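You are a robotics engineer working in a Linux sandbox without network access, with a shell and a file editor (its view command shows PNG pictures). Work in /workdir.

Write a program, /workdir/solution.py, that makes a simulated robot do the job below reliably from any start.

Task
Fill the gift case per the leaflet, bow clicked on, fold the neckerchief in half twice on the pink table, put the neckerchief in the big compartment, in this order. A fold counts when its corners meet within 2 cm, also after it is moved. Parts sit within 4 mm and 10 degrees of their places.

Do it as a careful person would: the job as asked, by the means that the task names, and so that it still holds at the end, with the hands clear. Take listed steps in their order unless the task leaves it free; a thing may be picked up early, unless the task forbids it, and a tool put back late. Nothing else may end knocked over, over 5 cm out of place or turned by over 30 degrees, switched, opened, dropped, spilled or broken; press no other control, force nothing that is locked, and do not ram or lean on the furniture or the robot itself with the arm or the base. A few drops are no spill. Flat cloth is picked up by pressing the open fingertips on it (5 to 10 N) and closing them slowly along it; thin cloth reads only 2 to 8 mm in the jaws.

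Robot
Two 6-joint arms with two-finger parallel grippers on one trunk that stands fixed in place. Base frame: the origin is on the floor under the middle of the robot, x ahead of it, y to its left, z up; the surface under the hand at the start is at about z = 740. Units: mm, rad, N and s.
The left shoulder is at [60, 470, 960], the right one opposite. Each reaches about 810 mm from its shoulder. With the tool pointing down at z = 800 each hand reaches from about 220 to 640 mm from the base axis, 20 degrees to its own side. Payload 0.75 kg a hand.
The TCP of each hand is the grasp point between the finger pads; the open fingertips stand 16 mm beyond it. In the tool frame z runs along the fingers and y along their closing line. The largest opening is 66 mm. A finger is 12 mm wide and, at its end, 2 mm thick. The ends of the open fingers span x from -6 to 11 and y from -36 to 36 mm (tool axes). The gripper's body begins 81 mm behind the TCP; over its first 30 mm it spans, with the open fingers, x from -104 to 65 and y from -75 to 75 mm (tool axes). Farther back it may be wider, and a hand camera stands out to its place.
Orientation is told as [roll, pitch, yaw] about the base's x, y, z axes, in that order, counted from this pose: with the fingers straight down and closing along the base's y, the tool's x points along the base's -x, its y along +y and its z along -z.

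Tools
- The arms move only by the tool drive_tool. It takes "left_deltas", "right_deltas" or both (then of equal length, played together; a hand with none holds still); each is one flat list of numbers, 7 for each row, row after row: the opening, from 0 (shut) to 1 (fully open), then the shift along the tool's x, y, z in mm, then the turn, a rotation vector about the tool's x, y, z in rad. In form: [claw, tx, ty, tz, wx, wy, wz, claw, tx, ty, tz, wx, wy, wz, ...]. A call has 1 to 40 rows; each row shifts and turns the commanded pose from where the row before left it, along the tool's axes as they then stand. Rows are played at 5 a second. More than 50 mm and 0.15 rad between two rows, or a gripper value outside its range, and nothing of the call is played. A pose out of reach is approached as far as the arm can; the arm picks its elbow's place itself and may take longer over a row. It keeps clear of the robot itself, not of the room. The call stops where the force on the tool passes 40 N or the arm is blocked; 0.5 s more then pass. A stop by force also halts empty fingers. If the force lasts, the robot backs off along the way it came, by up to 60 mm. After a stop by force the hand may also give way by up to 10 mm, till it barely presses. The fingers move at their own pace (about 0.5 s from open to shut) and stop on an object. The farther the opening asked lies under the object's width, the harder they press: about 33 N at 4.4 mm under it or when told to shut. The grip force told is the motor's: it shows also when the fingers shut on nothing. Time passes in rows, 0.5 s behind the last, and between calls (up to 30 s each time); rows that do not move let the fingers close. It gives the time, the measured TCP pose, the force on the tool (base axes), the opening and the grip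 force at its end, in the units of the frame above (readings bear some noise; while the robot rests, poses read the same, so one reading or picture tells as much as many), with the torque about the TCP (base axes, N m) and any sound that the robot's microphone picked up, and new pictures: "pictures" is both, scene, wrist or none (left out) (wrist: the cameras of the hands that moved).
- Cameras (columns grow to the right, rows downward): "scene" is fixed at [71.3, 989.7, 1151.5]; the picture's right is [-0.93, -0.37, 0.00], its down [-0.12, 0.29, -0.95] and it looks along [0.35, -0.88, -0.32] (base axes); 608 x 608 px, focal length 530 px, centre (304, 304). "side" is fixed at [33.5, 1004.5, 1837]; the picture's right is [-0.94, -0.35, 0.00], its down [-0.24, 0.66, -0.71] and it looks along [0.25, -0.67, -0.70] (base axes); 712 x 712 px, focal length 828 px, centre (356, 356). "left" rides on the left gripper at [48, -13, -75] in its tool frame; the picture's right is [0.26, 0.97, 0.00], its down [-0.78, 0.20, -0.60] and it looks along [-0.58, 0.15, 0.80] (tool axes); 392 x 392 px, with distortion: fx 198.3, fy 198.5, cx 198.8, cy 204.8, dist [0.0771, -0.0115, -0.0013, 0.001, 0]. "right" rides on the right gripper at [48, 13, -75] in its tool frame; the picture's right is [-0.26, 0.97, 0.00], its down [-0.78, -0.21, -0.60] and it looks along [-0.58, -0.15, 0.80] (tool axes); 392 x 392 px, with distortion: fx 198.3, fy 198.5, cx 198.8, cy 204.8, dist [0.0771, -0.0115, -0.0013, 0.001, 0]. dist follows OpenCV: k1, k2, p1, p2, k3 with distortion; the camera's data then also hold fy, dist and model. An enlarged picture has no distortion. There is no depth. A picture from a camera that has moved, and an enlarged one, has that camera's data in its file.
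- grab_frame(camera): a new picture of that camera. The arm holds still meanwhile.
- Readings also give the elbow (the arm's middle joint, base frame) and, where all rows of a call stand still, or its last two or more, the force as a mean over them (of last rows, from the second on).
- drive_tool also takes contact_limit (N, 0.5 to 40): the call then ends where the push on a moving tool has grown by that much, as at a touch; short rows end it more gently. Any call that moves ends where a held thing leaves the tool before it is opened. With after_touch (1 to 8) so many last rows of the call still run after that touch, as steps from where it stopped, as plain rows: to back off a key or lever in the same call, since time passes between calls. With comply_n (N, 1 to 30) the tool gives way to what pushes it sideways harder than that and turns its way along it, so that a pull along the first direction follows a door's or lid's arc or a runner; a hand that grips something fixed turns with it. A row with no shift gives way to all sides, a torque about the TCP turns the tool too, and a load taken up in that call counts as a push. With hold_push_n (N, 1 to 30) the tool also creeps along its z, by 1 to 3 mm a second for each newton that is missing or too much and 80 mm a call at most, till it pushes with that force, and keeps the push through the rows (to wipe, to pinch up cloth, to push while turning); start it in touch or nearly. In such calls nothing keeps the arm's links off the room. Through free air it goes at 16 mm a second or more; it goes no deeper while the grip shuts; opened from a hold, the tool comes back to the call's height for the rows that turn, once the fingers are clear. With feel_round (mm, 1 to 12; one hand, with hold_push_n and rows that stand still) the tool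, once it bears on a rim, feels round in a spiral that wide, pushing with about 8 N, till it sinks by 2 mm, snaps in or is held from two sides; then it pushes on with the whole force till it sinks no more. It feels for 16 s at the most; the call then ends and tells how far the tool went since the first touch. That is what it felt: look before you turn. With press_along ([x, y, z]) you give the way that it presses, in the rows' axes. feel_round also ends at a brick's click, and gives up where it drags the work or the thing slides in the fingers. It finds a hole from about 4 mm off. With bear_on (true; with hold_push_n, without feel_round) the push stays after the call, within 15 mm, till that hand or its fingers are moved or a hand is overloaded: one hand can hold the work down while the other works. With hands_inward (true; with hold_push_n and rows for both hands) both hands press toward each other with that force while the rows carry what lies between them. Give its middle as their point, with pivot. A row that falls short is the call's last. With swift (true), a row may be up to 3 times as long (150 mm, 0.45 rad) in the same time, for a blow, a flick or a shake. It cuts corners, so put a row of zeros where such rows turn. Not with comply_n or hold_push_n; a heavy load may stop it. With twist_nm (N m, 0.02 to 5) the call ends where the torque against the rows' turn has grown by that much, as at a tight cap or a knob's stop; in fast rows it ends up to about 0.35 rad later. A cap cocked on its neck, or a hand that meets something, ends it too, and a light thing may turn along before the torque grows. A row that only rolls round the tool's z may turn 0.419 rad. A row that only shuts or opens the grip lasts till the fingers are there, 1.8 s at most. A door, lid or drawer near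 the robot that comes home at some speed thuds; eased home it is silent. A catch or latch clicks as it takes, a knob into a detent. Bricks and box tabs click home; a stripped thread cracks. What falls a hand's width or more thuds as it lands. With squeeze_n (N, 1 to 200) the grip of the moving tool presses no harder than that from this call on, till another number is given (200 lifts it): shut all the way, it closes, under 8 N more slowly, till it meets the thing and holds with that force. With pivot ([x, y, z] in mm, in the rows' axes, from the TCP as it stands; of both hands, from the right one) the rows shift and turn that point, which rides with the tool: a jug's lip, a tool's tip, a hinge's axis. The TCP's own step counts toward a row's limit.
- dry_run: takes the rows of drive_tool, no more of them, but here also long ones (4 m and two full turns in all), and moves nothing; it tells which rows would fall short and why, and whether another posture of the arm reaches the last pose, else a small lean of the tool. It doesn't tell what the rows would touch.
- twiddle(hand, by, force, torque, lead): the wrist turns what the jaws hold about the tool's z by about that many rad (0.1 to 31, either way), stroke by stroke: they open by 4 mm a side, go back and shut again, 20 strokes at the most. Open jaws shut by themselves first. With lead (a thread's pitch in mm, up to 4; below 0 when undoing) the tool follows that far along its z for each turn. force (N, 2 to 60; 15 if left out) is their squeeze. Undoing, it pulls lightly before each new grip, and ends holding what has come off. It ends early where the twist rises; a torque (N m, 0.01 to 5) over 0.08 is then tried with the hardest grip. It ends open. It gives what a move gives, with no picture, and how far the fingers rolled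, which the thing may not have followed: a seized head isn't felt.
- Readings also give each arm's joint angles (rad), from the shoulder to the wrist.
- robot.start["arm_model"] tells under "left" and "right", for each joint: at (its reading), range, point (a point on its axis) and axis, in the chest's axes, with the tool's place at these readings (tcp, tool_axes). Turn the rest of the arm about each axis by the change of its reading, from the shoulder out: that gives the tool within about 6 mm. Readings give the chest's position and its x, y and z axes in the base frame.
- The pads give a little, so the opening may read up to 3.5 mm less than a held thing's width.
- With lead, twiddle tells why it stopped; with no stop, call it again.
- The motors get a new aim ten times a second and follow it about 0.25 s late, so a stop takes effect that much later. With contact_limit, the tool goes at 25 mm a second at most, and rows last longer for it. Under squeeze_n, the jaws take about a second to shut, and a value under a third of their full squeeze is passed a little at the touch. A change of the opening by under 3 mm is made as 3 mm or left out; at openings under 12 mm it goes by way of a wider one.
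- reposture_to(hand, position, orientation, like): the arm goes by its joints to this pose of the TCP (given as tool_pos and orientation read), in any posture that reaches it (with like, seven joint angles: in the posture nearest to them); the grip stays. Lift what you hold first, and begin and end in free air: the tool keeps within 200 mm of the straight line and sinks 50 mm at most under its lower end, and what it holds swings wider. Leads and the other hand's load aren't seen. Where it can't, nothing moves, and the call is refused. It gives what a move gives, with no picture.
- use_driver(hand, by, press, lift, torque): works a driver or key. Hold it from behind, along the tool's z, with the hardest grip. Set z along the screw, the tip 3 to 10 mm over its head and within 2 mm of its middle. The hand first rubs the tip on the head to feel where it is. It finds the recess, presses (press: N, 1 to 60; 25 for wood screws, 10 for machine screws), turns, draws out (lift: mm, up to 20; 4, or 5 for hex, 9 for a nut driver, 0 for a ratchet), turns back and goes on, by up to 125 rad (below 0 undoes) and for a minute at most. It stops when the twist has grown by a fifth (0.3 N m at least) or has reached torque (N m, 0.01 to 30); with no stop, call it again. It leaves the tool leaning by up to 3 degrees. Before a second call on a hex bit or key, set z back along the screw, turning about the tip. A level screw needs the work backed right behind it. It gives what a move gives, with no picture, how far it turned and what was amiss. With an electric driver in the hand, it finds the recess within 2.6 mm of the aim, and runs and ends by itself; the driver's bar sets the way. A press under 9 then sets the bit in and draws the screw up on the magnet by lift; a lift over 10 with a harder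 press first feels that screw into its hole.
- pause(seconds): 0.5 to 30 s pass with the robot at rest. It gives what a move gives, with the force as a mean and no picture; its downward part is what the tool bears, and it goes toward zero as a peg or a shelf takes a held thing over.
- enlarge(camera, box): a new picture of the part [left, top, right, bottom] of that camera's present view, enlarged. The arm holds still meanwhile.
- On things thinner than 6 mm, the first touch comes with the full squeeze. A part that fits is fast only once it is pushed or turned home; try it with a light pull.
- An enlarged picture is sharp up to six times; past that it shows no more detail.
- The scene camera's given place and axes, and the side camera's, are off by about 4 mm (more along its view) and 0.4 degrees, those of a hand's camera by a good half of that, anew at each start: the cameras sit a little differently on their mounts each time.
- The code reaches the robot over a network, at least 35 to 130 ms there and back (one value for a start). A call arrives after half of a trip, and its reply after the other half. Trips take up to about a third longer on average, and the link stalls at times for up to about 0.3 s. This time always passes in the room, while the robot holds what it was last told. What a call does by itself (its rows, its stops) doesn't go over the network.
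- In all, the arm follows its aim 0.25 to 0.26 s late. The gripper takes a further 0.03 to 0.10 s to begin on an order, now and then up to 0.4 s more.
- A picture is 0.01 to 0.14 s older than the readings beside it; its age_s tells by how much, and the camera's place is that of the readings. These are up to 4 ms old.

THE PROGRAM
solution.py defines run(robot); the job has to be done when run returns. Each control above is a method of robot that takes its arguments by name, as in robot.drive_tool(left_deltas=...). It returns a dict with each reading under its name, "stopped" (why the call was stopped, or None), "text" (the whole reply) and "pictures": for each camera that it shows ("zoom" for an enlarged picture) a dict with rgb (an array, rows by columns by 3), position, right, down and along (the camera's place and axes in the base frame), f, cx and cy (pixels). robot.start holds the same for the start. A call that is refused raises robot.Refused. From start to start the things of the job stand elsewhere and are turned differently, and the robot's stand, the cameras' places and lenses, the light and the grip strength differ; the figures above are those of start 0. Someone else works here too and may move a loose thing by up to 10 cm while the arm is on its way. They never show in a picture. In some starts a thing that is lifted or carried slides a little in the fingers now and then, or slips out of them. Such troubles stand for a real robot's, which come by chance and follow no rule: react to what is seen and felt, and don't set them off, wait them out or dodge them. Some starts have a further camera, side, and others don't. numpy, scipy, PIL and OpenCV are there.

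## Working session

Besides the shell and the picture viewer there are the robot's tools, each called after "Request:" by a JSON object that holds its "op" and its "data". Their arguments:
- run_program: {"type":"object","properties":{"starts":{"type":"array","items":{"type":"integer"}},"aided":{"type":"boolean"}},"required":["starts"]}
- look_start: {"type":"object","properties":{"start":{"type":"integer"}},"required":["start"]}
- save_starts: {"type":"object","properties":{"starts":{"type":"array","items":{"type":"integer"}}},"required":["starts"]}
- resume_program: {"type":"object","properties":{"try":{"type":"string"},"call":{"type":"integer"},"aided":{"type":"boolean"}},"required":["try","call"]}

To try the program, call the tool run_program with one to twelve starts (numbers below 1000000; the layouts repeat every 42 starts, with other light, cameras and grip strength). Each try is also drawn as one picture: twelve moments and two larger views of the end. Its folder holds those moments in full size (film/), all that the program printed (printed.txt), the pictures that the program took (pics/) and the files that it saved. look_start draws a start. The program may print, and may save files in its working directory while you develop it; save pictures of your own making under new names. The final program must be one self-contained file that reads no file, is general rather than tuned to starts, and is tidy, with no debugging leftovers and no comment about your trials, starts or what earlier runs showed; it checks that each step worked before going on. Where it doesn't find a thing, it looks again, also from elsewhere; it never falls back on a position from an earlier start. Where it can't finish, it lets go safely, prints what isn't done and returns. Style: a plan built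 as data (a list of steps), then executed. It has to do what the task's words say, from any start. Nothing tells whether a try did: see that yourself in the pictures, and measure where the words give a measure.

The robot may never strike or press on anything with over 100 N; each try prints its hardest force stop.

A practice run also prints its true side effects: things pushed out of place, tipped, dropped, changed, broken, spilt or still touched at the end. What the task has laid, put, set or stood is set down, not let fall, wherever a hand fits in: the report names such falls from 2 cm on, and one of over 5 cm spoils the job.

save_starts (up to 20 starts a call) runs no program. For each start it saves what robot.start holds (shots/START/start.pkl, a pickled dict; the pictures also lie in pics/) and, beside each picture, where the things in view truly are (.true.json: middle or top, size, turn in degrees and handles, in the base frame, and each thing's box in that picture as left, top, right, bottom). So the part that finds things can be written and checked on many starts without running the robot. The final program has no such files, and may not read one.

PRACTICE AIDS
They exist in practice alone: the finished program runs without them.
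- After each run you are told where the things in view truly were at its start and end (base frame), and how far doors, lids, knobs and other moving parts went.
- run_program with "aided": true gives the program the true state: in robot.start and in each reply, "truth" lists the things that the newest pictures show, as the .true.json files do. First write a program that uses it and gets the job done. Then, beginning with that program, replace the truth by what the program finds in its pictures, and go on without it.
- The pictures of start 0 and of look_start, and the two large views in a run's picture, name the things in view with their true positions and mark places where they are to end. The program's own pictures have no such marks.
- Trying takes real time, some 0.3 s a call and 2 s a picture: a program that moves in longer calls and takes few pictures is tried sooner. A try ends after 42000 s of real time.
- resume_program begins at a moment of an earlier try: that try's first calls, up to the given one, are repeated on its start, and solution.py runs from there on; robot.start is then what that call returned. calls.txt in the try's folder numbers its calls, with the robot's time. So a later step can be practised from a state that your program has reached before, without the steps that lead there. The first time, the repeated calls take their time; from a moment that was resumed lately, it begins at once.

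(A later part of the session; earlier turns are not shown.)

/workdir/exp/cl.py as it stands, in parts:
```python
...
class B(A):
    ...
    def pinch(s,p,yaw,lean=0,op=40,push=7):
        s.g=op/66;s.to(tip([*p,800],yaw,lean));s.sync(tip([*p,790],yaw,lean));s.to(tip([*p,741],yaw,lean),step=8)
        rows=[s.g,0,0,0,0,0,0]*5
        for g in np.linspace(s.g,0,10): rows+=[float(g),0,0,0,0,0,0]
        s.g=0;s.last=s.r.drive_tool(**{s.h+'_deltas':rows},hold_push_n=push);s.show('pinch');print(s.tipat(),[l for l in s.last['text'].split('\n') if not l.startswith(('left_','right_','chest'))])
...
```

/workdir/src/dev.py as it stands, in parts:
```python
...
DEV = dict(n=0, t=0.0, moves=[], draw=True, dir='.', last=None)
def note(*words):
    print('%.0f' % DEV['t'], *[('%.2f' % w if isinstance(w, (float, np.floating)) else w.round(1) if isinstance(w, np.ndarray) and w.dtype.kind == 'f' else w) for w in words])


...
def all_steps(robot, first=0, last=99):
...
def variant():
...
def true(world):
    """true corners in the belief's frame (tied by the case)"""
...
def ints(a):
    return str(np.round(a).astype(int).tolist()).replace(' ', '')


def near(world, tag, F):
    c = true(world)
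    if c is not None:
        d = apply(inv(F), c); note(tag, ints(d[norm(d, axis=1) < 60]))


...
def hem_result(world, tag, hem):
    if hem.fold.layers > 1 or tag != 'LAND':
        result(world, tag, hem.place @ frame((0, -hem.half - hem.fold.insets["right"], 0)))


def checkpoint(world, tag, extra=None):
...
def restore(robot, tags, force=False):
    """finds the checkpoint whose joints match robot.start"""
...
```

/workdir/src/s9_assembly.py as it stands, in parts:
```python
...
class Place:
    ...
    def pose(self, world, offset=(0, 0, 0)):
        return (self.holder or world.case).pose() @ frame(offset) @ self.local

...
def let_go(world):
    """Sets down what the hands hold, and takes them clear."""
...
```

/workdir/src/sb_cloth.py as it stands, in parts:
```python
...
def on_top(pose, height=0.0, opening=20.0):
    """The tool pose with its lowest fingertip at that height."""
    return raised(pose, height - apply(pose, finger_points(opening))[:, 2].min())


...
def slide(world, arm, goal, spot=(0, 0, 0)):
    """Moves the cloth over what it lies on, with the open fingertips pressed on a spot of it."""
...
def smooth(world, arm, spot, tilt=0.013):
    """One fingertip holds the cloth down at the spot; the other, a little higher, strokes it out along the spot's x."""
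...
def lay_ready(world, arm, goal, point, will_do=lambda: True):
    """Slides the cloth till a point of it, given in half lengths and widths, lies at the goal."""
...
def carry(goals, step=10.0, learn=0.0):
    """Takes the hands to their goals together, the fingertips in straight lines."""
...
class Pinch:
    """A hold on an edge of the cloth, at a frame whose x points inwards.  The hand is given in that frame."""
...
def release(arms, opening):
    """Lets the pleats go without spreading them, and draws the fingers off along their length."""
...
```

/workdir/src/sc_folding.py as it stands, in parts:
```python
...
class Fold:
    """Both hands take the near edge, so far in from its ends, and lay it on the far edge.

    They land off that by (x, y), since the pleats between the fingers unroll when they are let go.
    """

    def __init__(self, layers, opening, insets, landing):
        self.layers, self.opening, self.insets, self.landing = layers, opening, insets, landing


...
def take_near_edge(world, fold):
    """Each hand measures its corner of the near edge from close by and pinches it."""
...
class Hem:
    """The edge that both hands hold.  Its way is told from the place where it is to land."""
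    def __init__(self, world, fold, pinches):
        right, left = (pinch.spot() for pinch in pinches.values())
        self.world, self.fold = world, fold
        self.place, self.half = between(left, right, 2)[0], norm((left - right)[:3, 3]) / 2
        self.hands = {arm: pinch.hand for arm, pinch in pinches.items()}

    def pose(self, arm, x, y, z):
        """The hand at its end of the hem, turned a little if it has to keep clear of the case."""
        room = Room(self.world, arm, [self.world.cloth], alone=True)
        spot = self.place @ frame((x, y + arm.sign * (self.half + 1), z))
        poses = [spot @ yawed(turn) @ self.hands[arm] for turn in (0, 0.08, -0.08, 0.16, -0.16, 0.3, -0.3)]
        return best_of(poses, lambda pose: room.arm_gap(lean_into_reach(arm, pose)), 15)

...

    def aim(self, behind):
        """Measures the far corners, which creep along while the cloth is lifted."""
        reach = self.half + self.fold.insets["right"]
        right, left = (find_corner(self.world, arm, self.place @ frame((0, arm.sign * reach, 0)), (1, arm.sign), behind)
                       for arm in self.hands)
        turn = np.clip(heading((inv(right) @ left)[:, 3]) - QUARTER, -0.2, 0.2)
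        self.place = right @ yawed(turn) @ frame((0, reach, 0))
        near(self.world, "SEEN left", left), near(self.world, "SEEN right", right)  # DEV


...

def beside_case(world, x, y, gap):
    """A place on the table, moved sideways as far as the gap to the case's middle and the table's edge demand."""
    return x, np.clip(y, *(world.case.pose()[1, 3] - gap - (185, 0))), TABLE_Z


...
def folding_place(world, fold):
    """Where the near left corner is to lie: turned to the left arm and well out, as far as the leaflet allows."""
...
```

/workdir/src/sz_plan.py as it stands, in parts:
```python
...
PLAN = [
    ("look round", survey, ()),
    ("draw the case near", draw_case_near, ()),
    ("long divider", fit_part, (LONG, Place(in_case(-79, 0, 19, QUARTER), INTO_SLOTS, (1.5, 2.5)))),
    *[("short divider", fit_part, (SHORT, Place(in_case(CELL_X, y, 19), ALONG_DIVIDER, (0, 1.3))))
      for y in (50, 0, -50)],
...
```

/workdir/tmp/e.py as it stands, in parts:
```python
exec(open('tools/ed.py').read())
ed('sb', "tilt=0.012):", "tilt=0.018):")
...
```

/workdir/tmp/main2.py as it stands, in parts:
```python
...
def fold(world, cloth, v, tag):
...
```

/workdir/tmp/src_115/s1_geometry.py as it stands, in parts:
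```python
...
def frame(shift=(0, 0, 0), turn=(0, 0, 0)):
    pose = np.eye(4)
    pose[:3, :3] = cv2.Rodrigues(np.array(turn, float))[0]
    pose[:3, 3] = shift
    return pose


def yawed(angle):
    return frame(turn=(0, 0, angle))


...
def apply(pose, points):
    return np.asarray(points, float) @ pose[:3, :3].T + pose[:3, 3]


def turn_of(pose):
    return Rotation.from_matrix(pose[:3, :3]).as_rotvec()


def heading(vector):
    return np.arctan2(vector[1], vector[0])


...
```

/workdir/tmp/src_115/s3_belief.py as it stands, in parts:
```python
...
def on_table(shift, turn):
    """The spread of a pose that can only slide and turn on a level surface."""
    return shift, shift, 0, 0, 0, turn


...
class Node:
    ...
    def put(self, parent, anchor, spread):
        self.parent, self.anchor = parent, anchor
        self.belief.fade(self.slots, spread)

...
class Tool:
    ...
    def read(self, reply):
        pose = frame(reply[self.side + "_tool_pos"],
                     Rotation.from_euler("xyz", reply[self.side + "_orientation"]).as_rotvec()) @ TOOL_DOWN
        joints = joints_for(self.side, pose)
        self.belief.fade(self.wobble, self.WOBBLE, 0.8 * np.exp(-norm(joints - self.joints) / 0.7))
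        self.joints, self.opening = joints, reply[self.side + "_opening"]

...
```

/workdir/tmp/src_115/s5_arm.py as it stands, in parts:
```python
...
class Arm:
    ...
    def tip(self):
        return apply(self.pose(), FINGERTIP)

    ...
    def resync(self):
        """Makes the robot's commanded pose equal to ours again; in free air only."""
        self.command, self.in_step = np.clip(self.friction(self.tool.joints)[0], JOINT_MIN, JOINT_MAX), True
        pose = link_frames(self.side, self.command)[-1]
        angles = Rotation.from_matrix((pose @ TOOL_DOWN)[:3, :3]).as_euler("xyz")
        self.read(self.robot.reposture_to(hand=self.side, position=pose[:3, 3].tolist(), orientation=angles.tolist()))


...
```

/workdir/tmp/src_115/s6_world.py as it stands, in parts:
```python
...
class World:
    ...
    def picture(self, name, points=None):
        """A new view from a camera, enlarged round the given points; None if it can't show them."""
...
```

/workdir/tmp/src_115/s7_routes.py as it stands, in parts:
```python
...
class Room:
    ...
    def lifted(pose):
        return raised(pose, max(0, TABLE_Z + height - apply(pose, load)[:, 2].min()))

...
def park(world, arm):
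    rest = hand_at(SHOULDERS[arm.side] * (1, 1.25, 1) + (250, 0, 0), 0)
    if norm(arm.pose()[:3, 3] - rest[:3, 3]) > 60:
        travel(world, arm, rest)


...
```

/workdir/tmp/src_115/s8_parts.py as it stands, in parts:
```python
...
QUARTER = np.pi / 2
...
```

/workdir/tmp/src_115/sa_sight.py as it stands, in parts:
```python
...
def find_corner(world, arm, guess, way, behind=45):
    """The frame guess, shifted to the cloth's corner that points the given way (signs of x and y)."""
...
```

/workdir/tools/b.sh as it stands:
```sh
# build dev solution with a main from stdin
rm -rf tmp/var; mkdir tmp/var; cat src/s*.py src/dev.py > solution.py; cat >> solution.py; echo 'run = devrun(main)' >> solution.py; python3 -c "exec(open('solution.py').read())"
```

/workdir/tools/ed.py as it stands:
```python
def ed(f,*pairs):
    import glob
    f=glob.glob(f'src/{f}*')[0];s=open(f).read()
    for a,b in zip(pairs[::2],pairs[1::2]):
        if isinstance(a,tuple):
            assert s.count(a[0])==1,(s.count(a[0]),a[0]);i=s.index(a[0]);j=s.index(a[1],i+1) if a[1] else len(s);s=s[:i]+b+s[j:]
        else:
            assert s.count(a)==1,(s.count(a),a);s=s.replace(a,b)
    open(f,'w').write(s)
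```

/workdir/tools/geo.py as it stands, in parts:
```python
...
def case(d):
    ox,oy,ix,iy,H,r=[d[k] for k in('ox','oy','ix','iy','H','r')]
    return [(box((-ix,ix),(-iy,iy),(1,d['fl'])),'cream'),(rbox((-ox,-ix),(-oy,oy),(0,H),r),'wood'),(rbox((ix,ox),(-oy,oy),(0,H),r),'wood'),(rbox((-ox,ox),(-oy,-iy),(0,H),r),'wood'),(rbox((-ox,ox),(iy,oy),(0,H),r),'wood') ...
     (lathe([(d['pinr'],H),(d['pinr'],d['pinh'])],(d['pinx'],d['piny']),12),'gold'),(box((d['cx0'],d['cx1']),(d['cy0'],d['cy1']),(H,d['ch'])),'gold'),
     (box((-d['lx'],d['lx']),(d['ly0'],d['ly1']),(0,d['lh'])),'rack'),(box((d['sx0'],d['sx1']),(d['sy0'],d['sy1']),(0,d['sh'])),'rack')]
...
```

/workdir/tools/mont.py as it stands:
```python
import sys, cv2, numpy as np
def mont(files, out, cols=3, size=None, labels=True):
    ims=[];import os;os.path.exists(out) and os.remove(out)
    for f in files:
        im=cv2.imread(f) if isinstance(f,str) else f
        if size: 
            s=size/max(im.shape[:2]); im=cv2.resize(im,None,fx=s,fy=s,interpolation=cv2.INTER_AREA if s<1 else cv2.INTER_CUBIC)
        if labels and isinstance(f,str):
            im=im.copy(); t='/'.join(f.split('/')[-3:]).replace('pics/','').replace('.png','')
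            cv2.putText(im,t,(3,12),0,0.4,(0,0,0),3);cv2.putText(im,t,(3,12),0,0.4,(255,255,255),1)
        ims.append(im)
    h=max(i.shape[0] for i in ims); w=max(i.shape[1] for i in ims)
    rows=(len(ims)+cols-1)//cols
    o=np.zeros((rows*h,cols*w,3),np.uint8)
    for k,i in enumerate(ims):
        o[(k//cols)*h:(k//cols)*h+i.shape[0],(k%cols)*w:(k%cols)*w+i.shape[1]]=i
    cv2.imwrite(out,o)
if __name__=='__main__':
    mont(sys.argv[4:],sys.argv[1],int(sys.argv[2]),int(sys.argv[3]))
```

View /workdir/tmp/m.png

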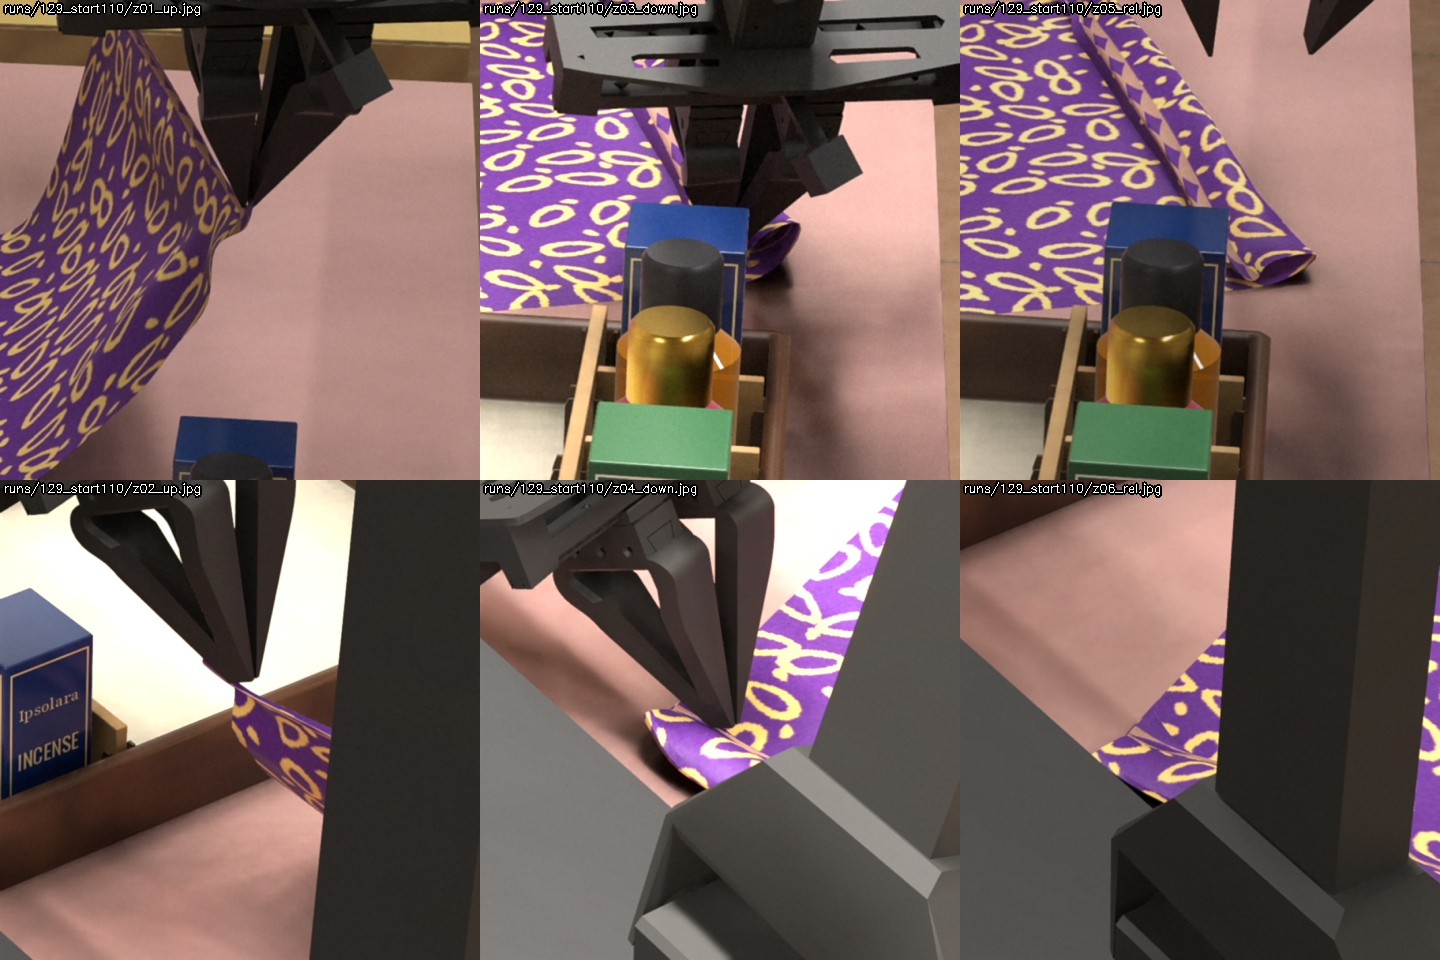

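```bash
cd /workdir && cat > tmp/step.py <<'E'
def zoom(world, tag, p, r=55):
    for cam in world.fixed_cameras[-1:]:
        v = world.picture(cam, np.array([p + r * np.array(s) for s in itertools.product((-.6, .6), repeat=3)]))
        if v: DEV['k'] = DEV.get('k', 0) + 1; cv2.imwrite('z%02d_%s.jpg' % (DEV['k'], tag), np.clip(v.rgb[..., ::-1], 0, 255).astype(np.uint8))
def main(robot):
    DEV.update(draw=False, checkpoints=False, shots=False)
    v = VARS[variant()]
    world, pinches = restore(robot, v.get('run', '128_start110') + '/cp_press1', True)
    left = world.arms['left']
    for a in world.arms.values(): a.grip = 0; a.resync()
    hem = Hem(world, PLAN[12][2][0], {p.arm: p for p in pinches})
    def go(*a):
        hem.go(*a); note('GO', a[:3], ints(apply(inv(hem.place), true(world))[:, ::2]))
        DEV['k'] = DEV.get('k', 0) + 1; cv2.imwrite('z%02d.jpg' % DEV['k'], robot.grab_frame(camera='left')['pictures']['left']['rgb'][:250, :320, ::-1])
    x, y = hem.fold.landing
    hem.go(0, 40, 210)
    hem.place = hem.place @ frame((130, 40, 0))
    for behind, height in ((60, 174), (90, 168)):
        hem.aim(behind); hem.go(-177, 0, height)
    for p in v['a']: go(p[0], 0, p[1], 8, 0.5)
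    hem.aim(25)
    for p in v['b']: go(p[0], y, p[1], 8, 0.7)
    go(x, y, 3.7)
    release(hem.hands, 7)
    hem_result(world, "REL", hem)
    park(world, left); zoom(world, 'end', apply(hem.place, (-80, 80, 0)), 150)
VARS = [dict(a=[(-110, 152), (-60, 120)], b=[(-25, 72), (-11, 35)]), dict(a=[(-110, 135), (-60, 100)], b=[(-25, 54), (-11, 24)])]
E
sh tools/b.sh < tmp/step.py
```

```text
(no output)
```

Request:
{"op": "resume_program", "data": {"try": "128_start110", "call": 405, "aided": true}}

```text
start 110: the program ran to its end; ended at 523 s after 38 calls; force stops 0; side effects: none; picture: runs/130_start110/film.png
truly, at the start (base frame, mm): long divider middle [415.0, 202.0, 765.0], turned 0.0 degrees; short divider middle [285.0, 333.0, 765.0], turned -90.0 degrees; short divider middle [285.0, 297.0, 765.0], turned -90.0 degrees; short divider middle [285.0, 261.0, 765.0], turned -90.0 degrees; greeting card middle [285.0, 369.0, 767.0], turned 0.0 degrees; soap box middle [487.0, 357.0, 779.0], turned -92.0 degrees; rose water bottle middle [421.0, 292.0, 785.0], turned -76.0 degrees; amber oil bottle middle [359.0, 388.0, 785.0], turned -124.0 degrees; incense box middle [532.0, 261.0, 779.0], turned 137.0 degrees; red bow middle [610.0, 222.0, 752.0], turned 19.0 degrees; neckerchief middle [417.0, -299.0, 740.0], its own corners [[243.0, -133.0, 740.0], [251.0, -473.0, 740.0], [591.0, -465.0, 740.0], [583.0, -125.0, 740.0]], 100% lying open; pink table top [580.0, -70.0, 740.0], turned -90.0 degrees; big compartment top [447.0, 45.0, 746.0], turned -90.0 degrees; gift case middle [415.0, 45.0, 765.0], turned -90.0 degrees
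truly, at the end (base frame, mm): long divider middle [317.0, 66.0, 765.0], turned -90.0 degrees; short divider middle [288.0, 15.0, 765.0], turned -90.0 degrees; short divider middle [288.0, 65.0, 765.0], turned -90.0 degrees; short divider middle [288.0, 115.0, 765.0], turned -90.0 degrees; greeting card middle [535.0, 6.0, 799.0], turned 90.0 degrees; soap box middle [288.0, 140.0, 785.0], turned -180.0 degrees; rose water bottle middle [289.0, 90.0, 791.0], turned -126.0 degrees; amber oil bottle middle [288.0, 39.0, 791.0], turned 173.0 degrees; incense box middle [289.0, -10.0, 785.0], turned 91.0 degrees; red bow middle [535.0, 66.0, 788.0], turned 0.0 degrees; neckerchief middle [421.0, -253.0, 742.0], its own corners [[424.0, -83.0, 752.0], [504.0, -403.0, 746.0], [520.0, -401.0, 740.0], [431.0, -73.0, 740.0]], 45% lying open; big compartment top [428.0, 66.0, 746.0], turned -90.0 degrees; perfume box middle [910.0, -480.0, 802.0], turned -89.0 degrees; perfume box middle [910.0, -558.0, 802.0], turned -92.0 degrees
```

Request:
{"op": "resume_program", "data": {"try": "128_start110", "call": 405, "aided": true}}

```text
start 110: the program ran to its end; ended at 523 s after 38 calls; force stops 0; side effects: none; picture: runs/131_start110/film.png
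truly, at the start (base frame, mm): long divider middle [415.0, 202.0, 765.0], turned 0.0 degrees; short divider middle [285.0, 333.0, 765.0], turned -90.0 degrees; short divider middle [285.0, 297.0, 765.0], turned -90.0 degrees; short divider middle [285.0, 261.0, 765.0], turned -90.0 degrees; greeting card middle [285.0, 369.0, 767.0], turned 0.0 degrees; soap box middle [487.0, 357.0, 779.0], turned -92.0 degrees; rose water bottle middle [421.0, 292.0, 785.0], turned -76.0 degrees; amber oil bottle middle [359.0, 388.0, 785.0], turned -124.0 degrees; incense box middle [532.0, 261.0, 779.0], turned 137.0 degrees; red bow middle [610.0, 222.0, 752.0], turned 19.0 degrees; neckerchief middle [417.0, -299.0, 740.0], its own corners [[243.0, -133.0, 740.0], [251.0, -473.0, 740.0], [591.0, -465.0, 740.0], [583.0, -125.0, 740.0]], 100% lying open; pink table top [580.0, -70.0, 740.0], turned -90.0 degrees; big compartment top [447.0, 45.0, 746.0], turned -90.0 degrees; gift case middle [415.0, 45.0, 765.0], turned -90.0 degrees
truly, at the end (base frame, mm): long divider middle [317.0, 66.0, 765.0], turned -90.0 degrees; short divider middle [288.0, 15.0, 765.0], turned -90.0 degrees; short divider middle [288.0, 65.0, 765.0], turned -90.0 degrees; short divider middle [288.0, 115.0, 765.0], turned -90.0 degrees; greeting card middle [535.0, 6.0, 799.0], turned 90.0 degrees; soap box middle [288.0, 140.0, 785.0], turned -180.0 degrees; rose water bottle middle [289.0, 90.0, 791.0], turned -126.0 degrees; amber oil bottle middle [288.0, 39.0, 791.0], turned 173.0 degrees; incense box middle [289.0, -10.0, 785.0], turned 91.0 degrees; red bow middle [535.0, 66.0, 788.0], turned 0.0 degrees; neckerchief middle [417.0, -255.0, 741.0], its own corners [[436.0, -81.0, 751.0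], [519.0, -401.0, 747.0], [519.0, -407.0, 740.0], [445.0, -76.0, 740.0]], 49% lying open; big compartment top [428.0, 66.0, 746.0], turned -90.0 degrees; perfume box middle [910.0, -480.0, 802.0], turned -89.0 degrees; perfume box middle [910.0, -558.0, 802.0], turned -92.0 degrees
```

```bash
cd /workdir && grep -hE "GO|TEST|REL|Error|TROUBLE|Trouble|TRUE|CORNER|OUTL" runs/13[01]*/out.txt; python3 tools/mont.py tmp/m.png 6 260 runs/130*/z*.jpg runs/131*/z*.jpg
```

```text
502 GO (-110, 0, 152) [[-109,161],[-112,157],[1,0],[-4,0]]
505 GO (-60, 0, 120) [[-60,128],[-61,126],[1,0],[-4,0]]
508 GO (-25, -4, 72) [[-27,79],[-27,77],[-1,0],[1,0]]
510 GO (-11, -4, 35) [[-12,42],[-13,40],[-1,0],[2,0]]
512 GO (-9, -4, 3.7) [[-9,12],[-9,11],[-1,0],[2,0]]
518 REL1 gap 17 xy 16 [[-9,-8,12],[-16,2,6]] [-1,-4] 16 0.45
502 GO (-110, 0, 135) [[-109,144],[-113,139],[1,0],[-3,0]]
505 GO (-60, 0, 100) [[-61,108],[-61,106],[1,0],[-3,0]]
508 GO (-25, -4, 54) [[-28,62],[-27,59],[-2,0],[7,0]]
510 GO (-11, -4, 24) [[-12,31],[-12,30],[-1,0],[12,0]]
512 GO (-9, -4, 3.7) [[-9,13],[-10,10],[-1,0],[12,0]]
518 REL1 gap 15 xy 10 [[-10,-2,11],[2,6,7]] [-2,-9] 11 0.49
```

View /workdir/tmp/m.png

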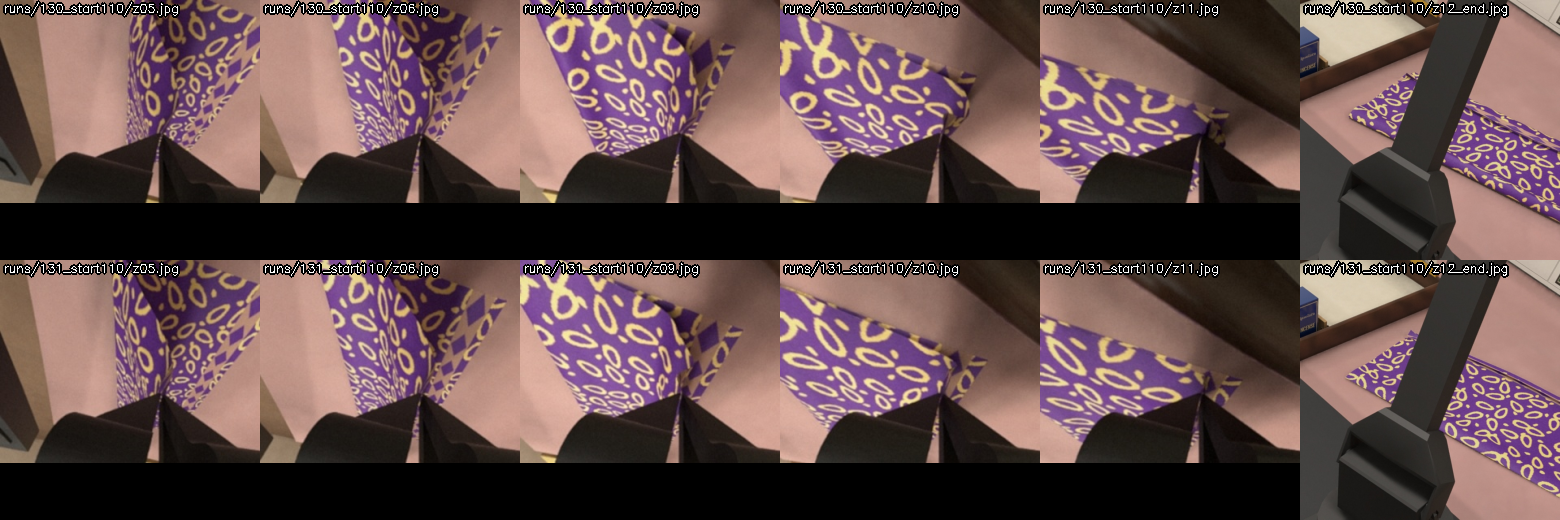

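```bash
cd /workdir && python3 - <<'E'
exec(open('tools/ed.py').read())
ed('sc',('    def aim(self, behind):','def beside_case'),'''    def far_corners(self, behind):
        return [find_corner(self.world, arm, self.place @ frame((0, arm.sign * self.reach, 0)), (1, arm.sign), behind)
                for arm in self.hands]

    def aim(self, behind):
        """Follows the far corners, which creep along while the cloth is lifted."""
        right, left = self.far_corners(behind)
        turn = np.clip(heading((inv(right) @ left)[:, 3]) - QUARTER, -0.2, 0.2)
        self.place = right @ yawed(turn) @ frame((0, self.reach, 0))
        near(self.world, "SEEN left", left), near(self.world, "SEEN right", right)  # DEV

    def land(self):
        """From high up, lays the lower half out and the upper on it; tells whether the far edge has stayed put."""
        x, y = self.fold.landing
        for behind, height in ((60, 174), (90, 168)):
            self.aim(behind)
            self.go(-177, 0, height)
        self.go(x - 101, 0, 135)
        self.go(x - 51, y, 100, 8, 0.7)
        self.aim(25)
        self.tipped = self.fold.curls
        self.go(x - 16, y, 54, 8, 0.7)
        self.go(x - 2, y, 24, 6, 0.7)
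        checkpoint(self.world, "over%d" % self.fold.layers, self)  # DEV
        self.go(x, y, 2.5 + 1.2 * self.fold.layers)
        hem_result(self.world, "LAND", self)  # DEV
        self.tipped = False
        ahead = [(inv(self.place) @ corner)[0, 3] for corner in self.far_corners(45)]
        note("COVER%d" % self.fold.layers, ints(ahead), true(self.world) is not None and ints(apply(inv(self.place), DEV["corners"])[:, 0]))  # DEV
        return max(ahead) < 14


def lay_over(world, hem):
    """Lifts the hem high, so that the far edge creeps into reach, and lays it on that edge."""
    aside = np.clip(apply(inv(hem.place), world.case.pose()[:3, 3] + (20, -166, 0))[1] - hem.half, -40, 40)
    for height in (50, 120, 210):
        hem.go(0, aside * (height > 50), height)
    hem.place = hem.place @ frame((130, aside, 0))
    for tries_left in (2, 1, 0):
        if hem.land() or not tries_left:
            break
        note("RETRY landing")  # DEV
        for x, height in ((-40, 54), (-130, 150), (-130, 210)):
            hem.go(x, 0, height)
    release(hem.hands, 7)
    hem_result(world, "REL", hem)  # DEV
    world.cloth.layers *= 2
    world.cloth.put(None, hem.place @ frame((-80, 0, 0), (0, 0, 0 if hem.fold.curls else QUARTER)), np.zeros(6))
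    if hem.fold.curls:
        smooth(world, world.arms["right"], hem.place @ frame((*hem.fold.landing, 0)) @ frame((-23, -hem.half - 7, 0)))
        hem_result(world, "END", hem)  # DEV


''',
'''    They land off that by (x, y), since the pleats between the fingers unroll when they are let go.
''','''    They land off that by (x, y), since the pleats between the fingers unroll when they are let go.
    A hem of two layers stays curled: its open end is tipped forward as it lands, and then smoothed out.
''',
'''self.landing = layers, opening, insets, landing
''','''self.landing, self.curls = layers, opening, insets, landing, layers > 1
''',
'''        self.hands = {arm: pinch.hand for arm, pinch in pinches.items()}
''','''        self.hands = {arm: pinch.hand for arm, pinch in pinches.items()}
        self.reach, self.tipped = self.half + fold.insets["right"], False
''',
'''        poses = [spot @ yawed(turn) @ self.hands[arm] for turn''','''        hand = on_top(frame(turn=(0, 0.7 * (self.tipped and arm.side == "right"), 0)) @ self.hands[arm])
        poses = [spot @ yawed(turn) @ hand for turn''')
E
cat > tmp/pinch.py <<'E'
def main(robot):
    DEV.update(draw=False, checkpoints=False, shots=False)
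    k0 = variant()
    all_steps(robot, 12, 12)
    world = DEV['world']; cloth, right, left = world.cloth, world.arms['right'], world.arms['left']
    init = Pinch.__init__; v = {}
    def patched(self, *a):
        init(self, *a)
        if self.arm is left:
            self.force, self.creep, self.OUTSIDE = v['f'], v.get('creep', 0.5), v.get('out', 7)
    Pinch.__init__ = patched
    place = folding_place(world, PLAN[12][2][0]); goal = place @ frame((170, -170, 0))
    lay_ready(world, right, place, (-1, 1))
    for n in range(N):
        v.clear(); v.update(VARS[(n + k0) % len(VARS)])
        fold = Fold(1, v.get('op', 34), {'left': v['i'], 'right': 17}, (-9, -4))
        try:
            let_go(world)
            for m in range(4):
                c = true(world); top = DEV['top'][0]
                i = norm(c - place[:3, 3], axis=1).argmin(); c = np.roll(c, -i, 0)
                cloth.put(None, frame((*(c[2] + c[3])[:2] / 2, 740), (0, 0, heading(c[3] - c[2]) - QUARTER)) @ frame((-170, 0, 0)), on_table(2, .01))
                if norm((cloth.pose() @ frame((-170, 170, 0)) - place)[:2, 3]) > 14 or abs(turn_of(inv(goal) @ cloth.pose())[2]) > .08:
                    slide(world, right, goal)
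                elif c[0, 2] > 742.5 and m < 3 or top > 9 and m < 2:
                    note('TURN', ints(c[:, 2]), top); slide(world, right, frame((0, -75, 0)) @ goal); slide(world, right, frame((0, -75, 0)) @ goal @ yawed(1.1 * QUARTER))
                else:
                    break
            z0 = ints(c[:2, 2] - 740)
            try:
                hem = Hem(world, fold, take_near_edge(world, fold)); o = left.tool.opening
                hem.go(0, 0, 29); carry({a: hem.pose(a, 0, 0, 70) for a in hem.hands})
                d = apply(inv(hem.place), true(world)) - apply(inv(hem.place), left.tip())
                res = (o, left.tool.opening, right.tool.opening, ints(d[norm(d, axis=1).argmin()]))
                p = world.picture('scene', np.array([left.tip() - (0, 0, 15) + 30 * np.array(s) for s in itertools.product((-1, 1), repeat=3)]))
                cv2.imwrite('p%02d.jpg' % n, np.clip(p.rgb[..., ::-1], 0, 255).astype(np.uint8))
                hem.go(-24, 0, 28); hem.go(-38, 0, 4); release(hem.hands, 7)
            except Trouble as t:
                res = ('MISS', str(t))
            note('TRIAL', n, str(v).replace(' ', ''), z0, top, *res)
        except Trouble as t:
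            note('TROUBLE', t)
N = 10
VARS = [dict(f=12, i=21), dict(f=18, i=23), dict(f=15, i=29), dict(f=15, i=22, op=39), dict(f=15, i=22, creep=0.9)]
E
sh tools/b.sh < tmp/pinch.py
```

```text
(no output)
```

Request:
{"op": "run_program", "data": {"starts": [1,110], "aided": true}}

```text
start 1: the program ran to its end; ended at 78 s after 40 calls; force stops 0; side effects: none; picture: runs/132_start1/film.png
truly, at the start (base frame, mm): long divider middle [415.0, 202.0, 765.0], turned 0.0 degrees; short divider middle [285.0, 333.0, 765.0], turned -90.0 degrees; short divider middle [285.0, 297.0, 765.0], turned -90.0 degrees; short divider middle [285.0, 261.0, 765.0], turned -90.0 degrees; greeting card middle [285.0, 369.0, 767.0], turned 0.0 degrees; soap box middle [642.0, 387.0, 779.0], turned -51.0 degrees; rose water bottle middle [327.0, 462.0, 785.0], turned -22.0 degrees; amber oil bottle middle [364.0, 338.0, 785.0], turned 147.0 degrees; incense box middle [543.0, 365.0, 779.0], turned -153.0 degrees; red bow middle [650.0, 154.0, 752.0], turned 178.0 degrees; neckerchief middle [415.0, -256.0, 740.0], its own corners [[257.0, -75.0, 740.0], [234.0, -414.0, 740.0], [573.0, -437.0, 740.0], [596.0, -98.0, 740.0]], 100% lying open; pink table top [580.0, -70.0, 740.0], turned -90.0 degrees; big compartment top [447.0, 45.0, 746.0], turned -90.0 degrees; gift case middle [415.0, 45.0, 765.0], turned -90.0 degrees
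truly, at the end (base frame, mm): long divider middle [415.0, 202.0, 765.0], turned 0.0 degrees; short divider middle [285.0, 333.0, 765.0], turned -90.0 degrees; short divider middle [285.0, 297.0, 765.0], turned -90.0 degrees; short divider middle [285.0, 261.0, 765.0], turned -90.0 degrees; greeting card middle [285.0, 369.0, 767.0], turned 0.0 degrees; soap box middle [642.0, 387.0, 779.0], turned -51.0 degrees; rose water bottle middle [327.0, 462.0, 785.0], turned -22.0 degrees; amber oil bottle middle [364.0, 338.0, 785.0], turned 147.0 degrees; incense box middle [543.0, 365.0, 779.0], turned -153.0 degrees; red bow middle [650.0, 154.0, 752.0], turned 178.0 degrees; neckerchief middle [415.0, -256.0, 740.0], its own corners [[257.0, -75.0, 740.0], [234.0, -414.0, 740.0], [573.0, -437.0, 740.0], [596.0, -98.0, 740.0]], 100% lying open; pink table top [580.0, -70.0, 740.0], turned -90.0 degrees; big compartment top [428.0, 67.0, 746.0], turned -90.0 degrees; gift case middle [396.0, 67.0, 765.0], turned -90.0 degrees

start 110: the program ran to its end; ended at 81 s after 40 calls; force stops 0; side effects: none; picture: runs/132_start110/film.png
truly, at the start (base frame, mm): long divider middle [415.0, 202.0, 765.0], turned 0.0 degrees; short divider middle [285.0, 333.0, 765.0], turned -90.0 degrees; short divider middle [285.0, 297.0, 765.0], turned -90.0 degrees; short divider middle [285.0, 261.0, 765.0], turned -90.0 degrees; greeting card middle [285.0, 369.0, 767.0], turned 0.0 degrees; soap box middle [487.0, 357.0, 779.0], turned -92.0 degrees; rose water bottle middle [421.0, 292.0, 785.0], turned -76.0 degrees; amber oil bottle middle [359.0, 388.0, 785.0], turned -124.0 degrees; incense box middle [532.0, 261.0, 779.0], turned 137.0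 degrees; red bow middle [610.0, 222.0, 752.0], turned 19.0 degrees; neckerchief middle [417.0, -299.0, 740.0], its own corners [[243.0, -133.0, 740.0], [251.0, -473.0, 740.0], [591.0, -465.0, 740.0], [583.0, -125.0, 740.0]], 100% lying open; pink table top [580.0, -70.0, 740.0], turned -90.0 degrees; big compartment top [447.0, 45.0, 746.0], turned -90.0 degrees; gift case middle [415.0, 45.0, 765.0], turned -90.0 degrees
truly, at the end (base frame, mm): long divider middle [415.0, 202.0, 765.0], turned 0.0 degrees; short divider middle [285.0, 333.0, 765.0], turned -90.0 degrees; short divider middle [285.0, 297.0, 765.0], turned -90.0 degrees; short divider middle [285.0, 261.0, 765.0], turned -90.0 degrees; greeting card middle [285.0, 369.0, 767.0], turned 0.0 degrees; soap box middle [487.0, 357.0, 779.0], turned -92.0 degrees; rose water bottle middle [421.0, 292.0, 785.0], turned -76.0 degrees; amber oil bottle middle [359.0, 388.0, 785.0], turned -124.0 degrees; incense box middle [532.0, 261.0, 779.0], turned 137.0 degrees; red bow middle [610.0, 222.0, 752.0], turned 19.0 degrees; neckerchief middle [417.0, -299.0, 740.0], its own corners [[243.0, -133.0, 740.0], [251.0, -473.0, 740.0], [591.0, -465.0, 740.0], [583.0, -125.0, 740.0]], 100% lying open; pink table top [580.0, -70.0, 740.0], turned -90.0 degrees; big compartment top [427.0, 67.0, 746.0], turned -90.0 degrees; gift case middle [396.0, 67.0, 765.0], turned -90.0 degrees
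```

```bash
cd /workdir; grep -hE "TRIAL|TURN|Error|TROUBLE|Trouble" runs/132*/out.txt
```

```text
KeyError: 'f'
KeyError: 'f'
```

```bash
cd /workdir && ls && wc -l src/*.py && cat tmp/pinch.py && cat tools/b.sh tools/f.sh
```

```text
exp
pics
runs
shots
solution.py
src
start0
tmp
tools
   224 src/dev.py
   125 src/s1_geometry.py
   155 src/s2_shapes.py
   125 src/s3_belief.py
   325 src/s4_vision.py
   147 src/s5_arm.py
   130 src/s6_world.py
    96 src/s7_routes.py
   180 src/s8_parts.py
   351 src/s9_assembly.py
   110 src/sa_sight.py
   192 src/sb_cloth.py
   221 src/sc_folding.py
    60 src/sz_plan.py
  2441 total
def main(robot):
    DEV.update(draw=False, checkpoints=False, shots=False)
    k0 = variant()
    all_steps(robot, 12, 12)
    world = DEV['world']; cloth, right, left = world.cloth, world.arms['right'], world.arms['left']
    init = Pinch.__init__; v = {}
    def patched(self, *a):
        init(self, *a)
        if self.arm is left:
            self.force, self.creep, self.OUTSIDE = v['f'], v.get('creep', 0.5), v.get('out', 7)
    Pinch.__init__ = patched
    place = folding_place(world, PLAN[12][2][0]); goal = place @ frame((170, -170, 0))
    lay_ready(world, right, place, (-1, 1))
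    for n in range(N):
        v.clear(); v.update(VARS[(n + k0) % len(VARS)])
        fold = Fold(1, v.get('op', 34), {'left': v['i'], 'right': 17}, (-9, -4))
        try:
            let_go(world)
            for m in range(4):
                c = true(world); top = DEV['top'][0]
                i = norm(c - place[:3, 3], axis=1).argmin(); c = np.roll(c, -i, 0)
                cloth.put(None, frame((*(c[2] + c[3])[:2] / 2, 740), (0, 0, heading(c[3] - c[2]) - QUARTER)) @ frame((-170, 0, 0)), on_table(2, .01))
                if norm((cloth.pose() @ frame((-170, 170, 0)) - place)[:2, 3]) > 14 or abs(turn_of(inv(goal) @ cloth.pose())[2]) > .08:
                    slide(world, right, goal)
                elif c[0, 2] > 742.5 and m < 3 or top > 9 and m < 2:
                    note('TURN', ints(c[:, 2]), top); slide(world, right, frame((0, -75, 0)) @ goal); slide(world, right, frame((0, -75, 0)) @ goal @ yawed(1.1 * QUARTER))
                else:
                    break
            z0 = ints(c[:2, 2] - 740)
            try:
                hem = Hem(world, fold, take_near_edge(world, fold)); o = left.tool.opening
                hem.go(0, 0, 29); carry({a: hem.pose(a, 0, 0, 70) for a in hem.hands})
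                d = apply(inv(hem.place), true(world)) - apply(inv(hem.place), left.tip())
                res = (o, left.tool.opening, right.tool.opening, ints(d[norm(d, axis=1).argmin()]))
                p = world.picture('scene', np.array([left.tip() - (0, 0, 15) + 30 * np.array(s) for s in itertools.product((-1, 1), repeat=3)]))
                cv2.imwrite('p%02d.jpg' % n, np.clip(p.rgb[..., ::-1], 0, 255).astype(np.uint8))
                hem.go(-24, 0, 28); hem.go(-38, 0, 4); release(hem.hands, 7)
            except Trouble as t:
                res = ('MISS', str(t))
            note('TRIAL', n, str(v).replace(' ', ''), z0, top, *res)
        except Trouble as t:
            note('TROUBLE', t)
N = 10
VARS = [dict(f=12, i=21), dict(f=18, i=23), dict(f=15, i=29), dict(f=15, i=22, op=39), dict(f=15, i=22, creep=0.9)]
# build dev solution with a main from stdin
rm -rf tmp/var; mkdir tmp/var; cat src/s*.py src/dev.py > solution.py; cat >> solution.py; echo 'run = devrun(main)' >> solution.py; python3 -c "exec(open('solution.py').read())"
# final build
cat src/s*.py | grep -v '# DEV$' > solution.py; python3 -c "exec(open('solution.py').read())"; python3 -m pyflakes solution.py 2>/dev/null; grep -n -E "note\(|DEV|checkpoint" solution.py; wc solution.py
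```

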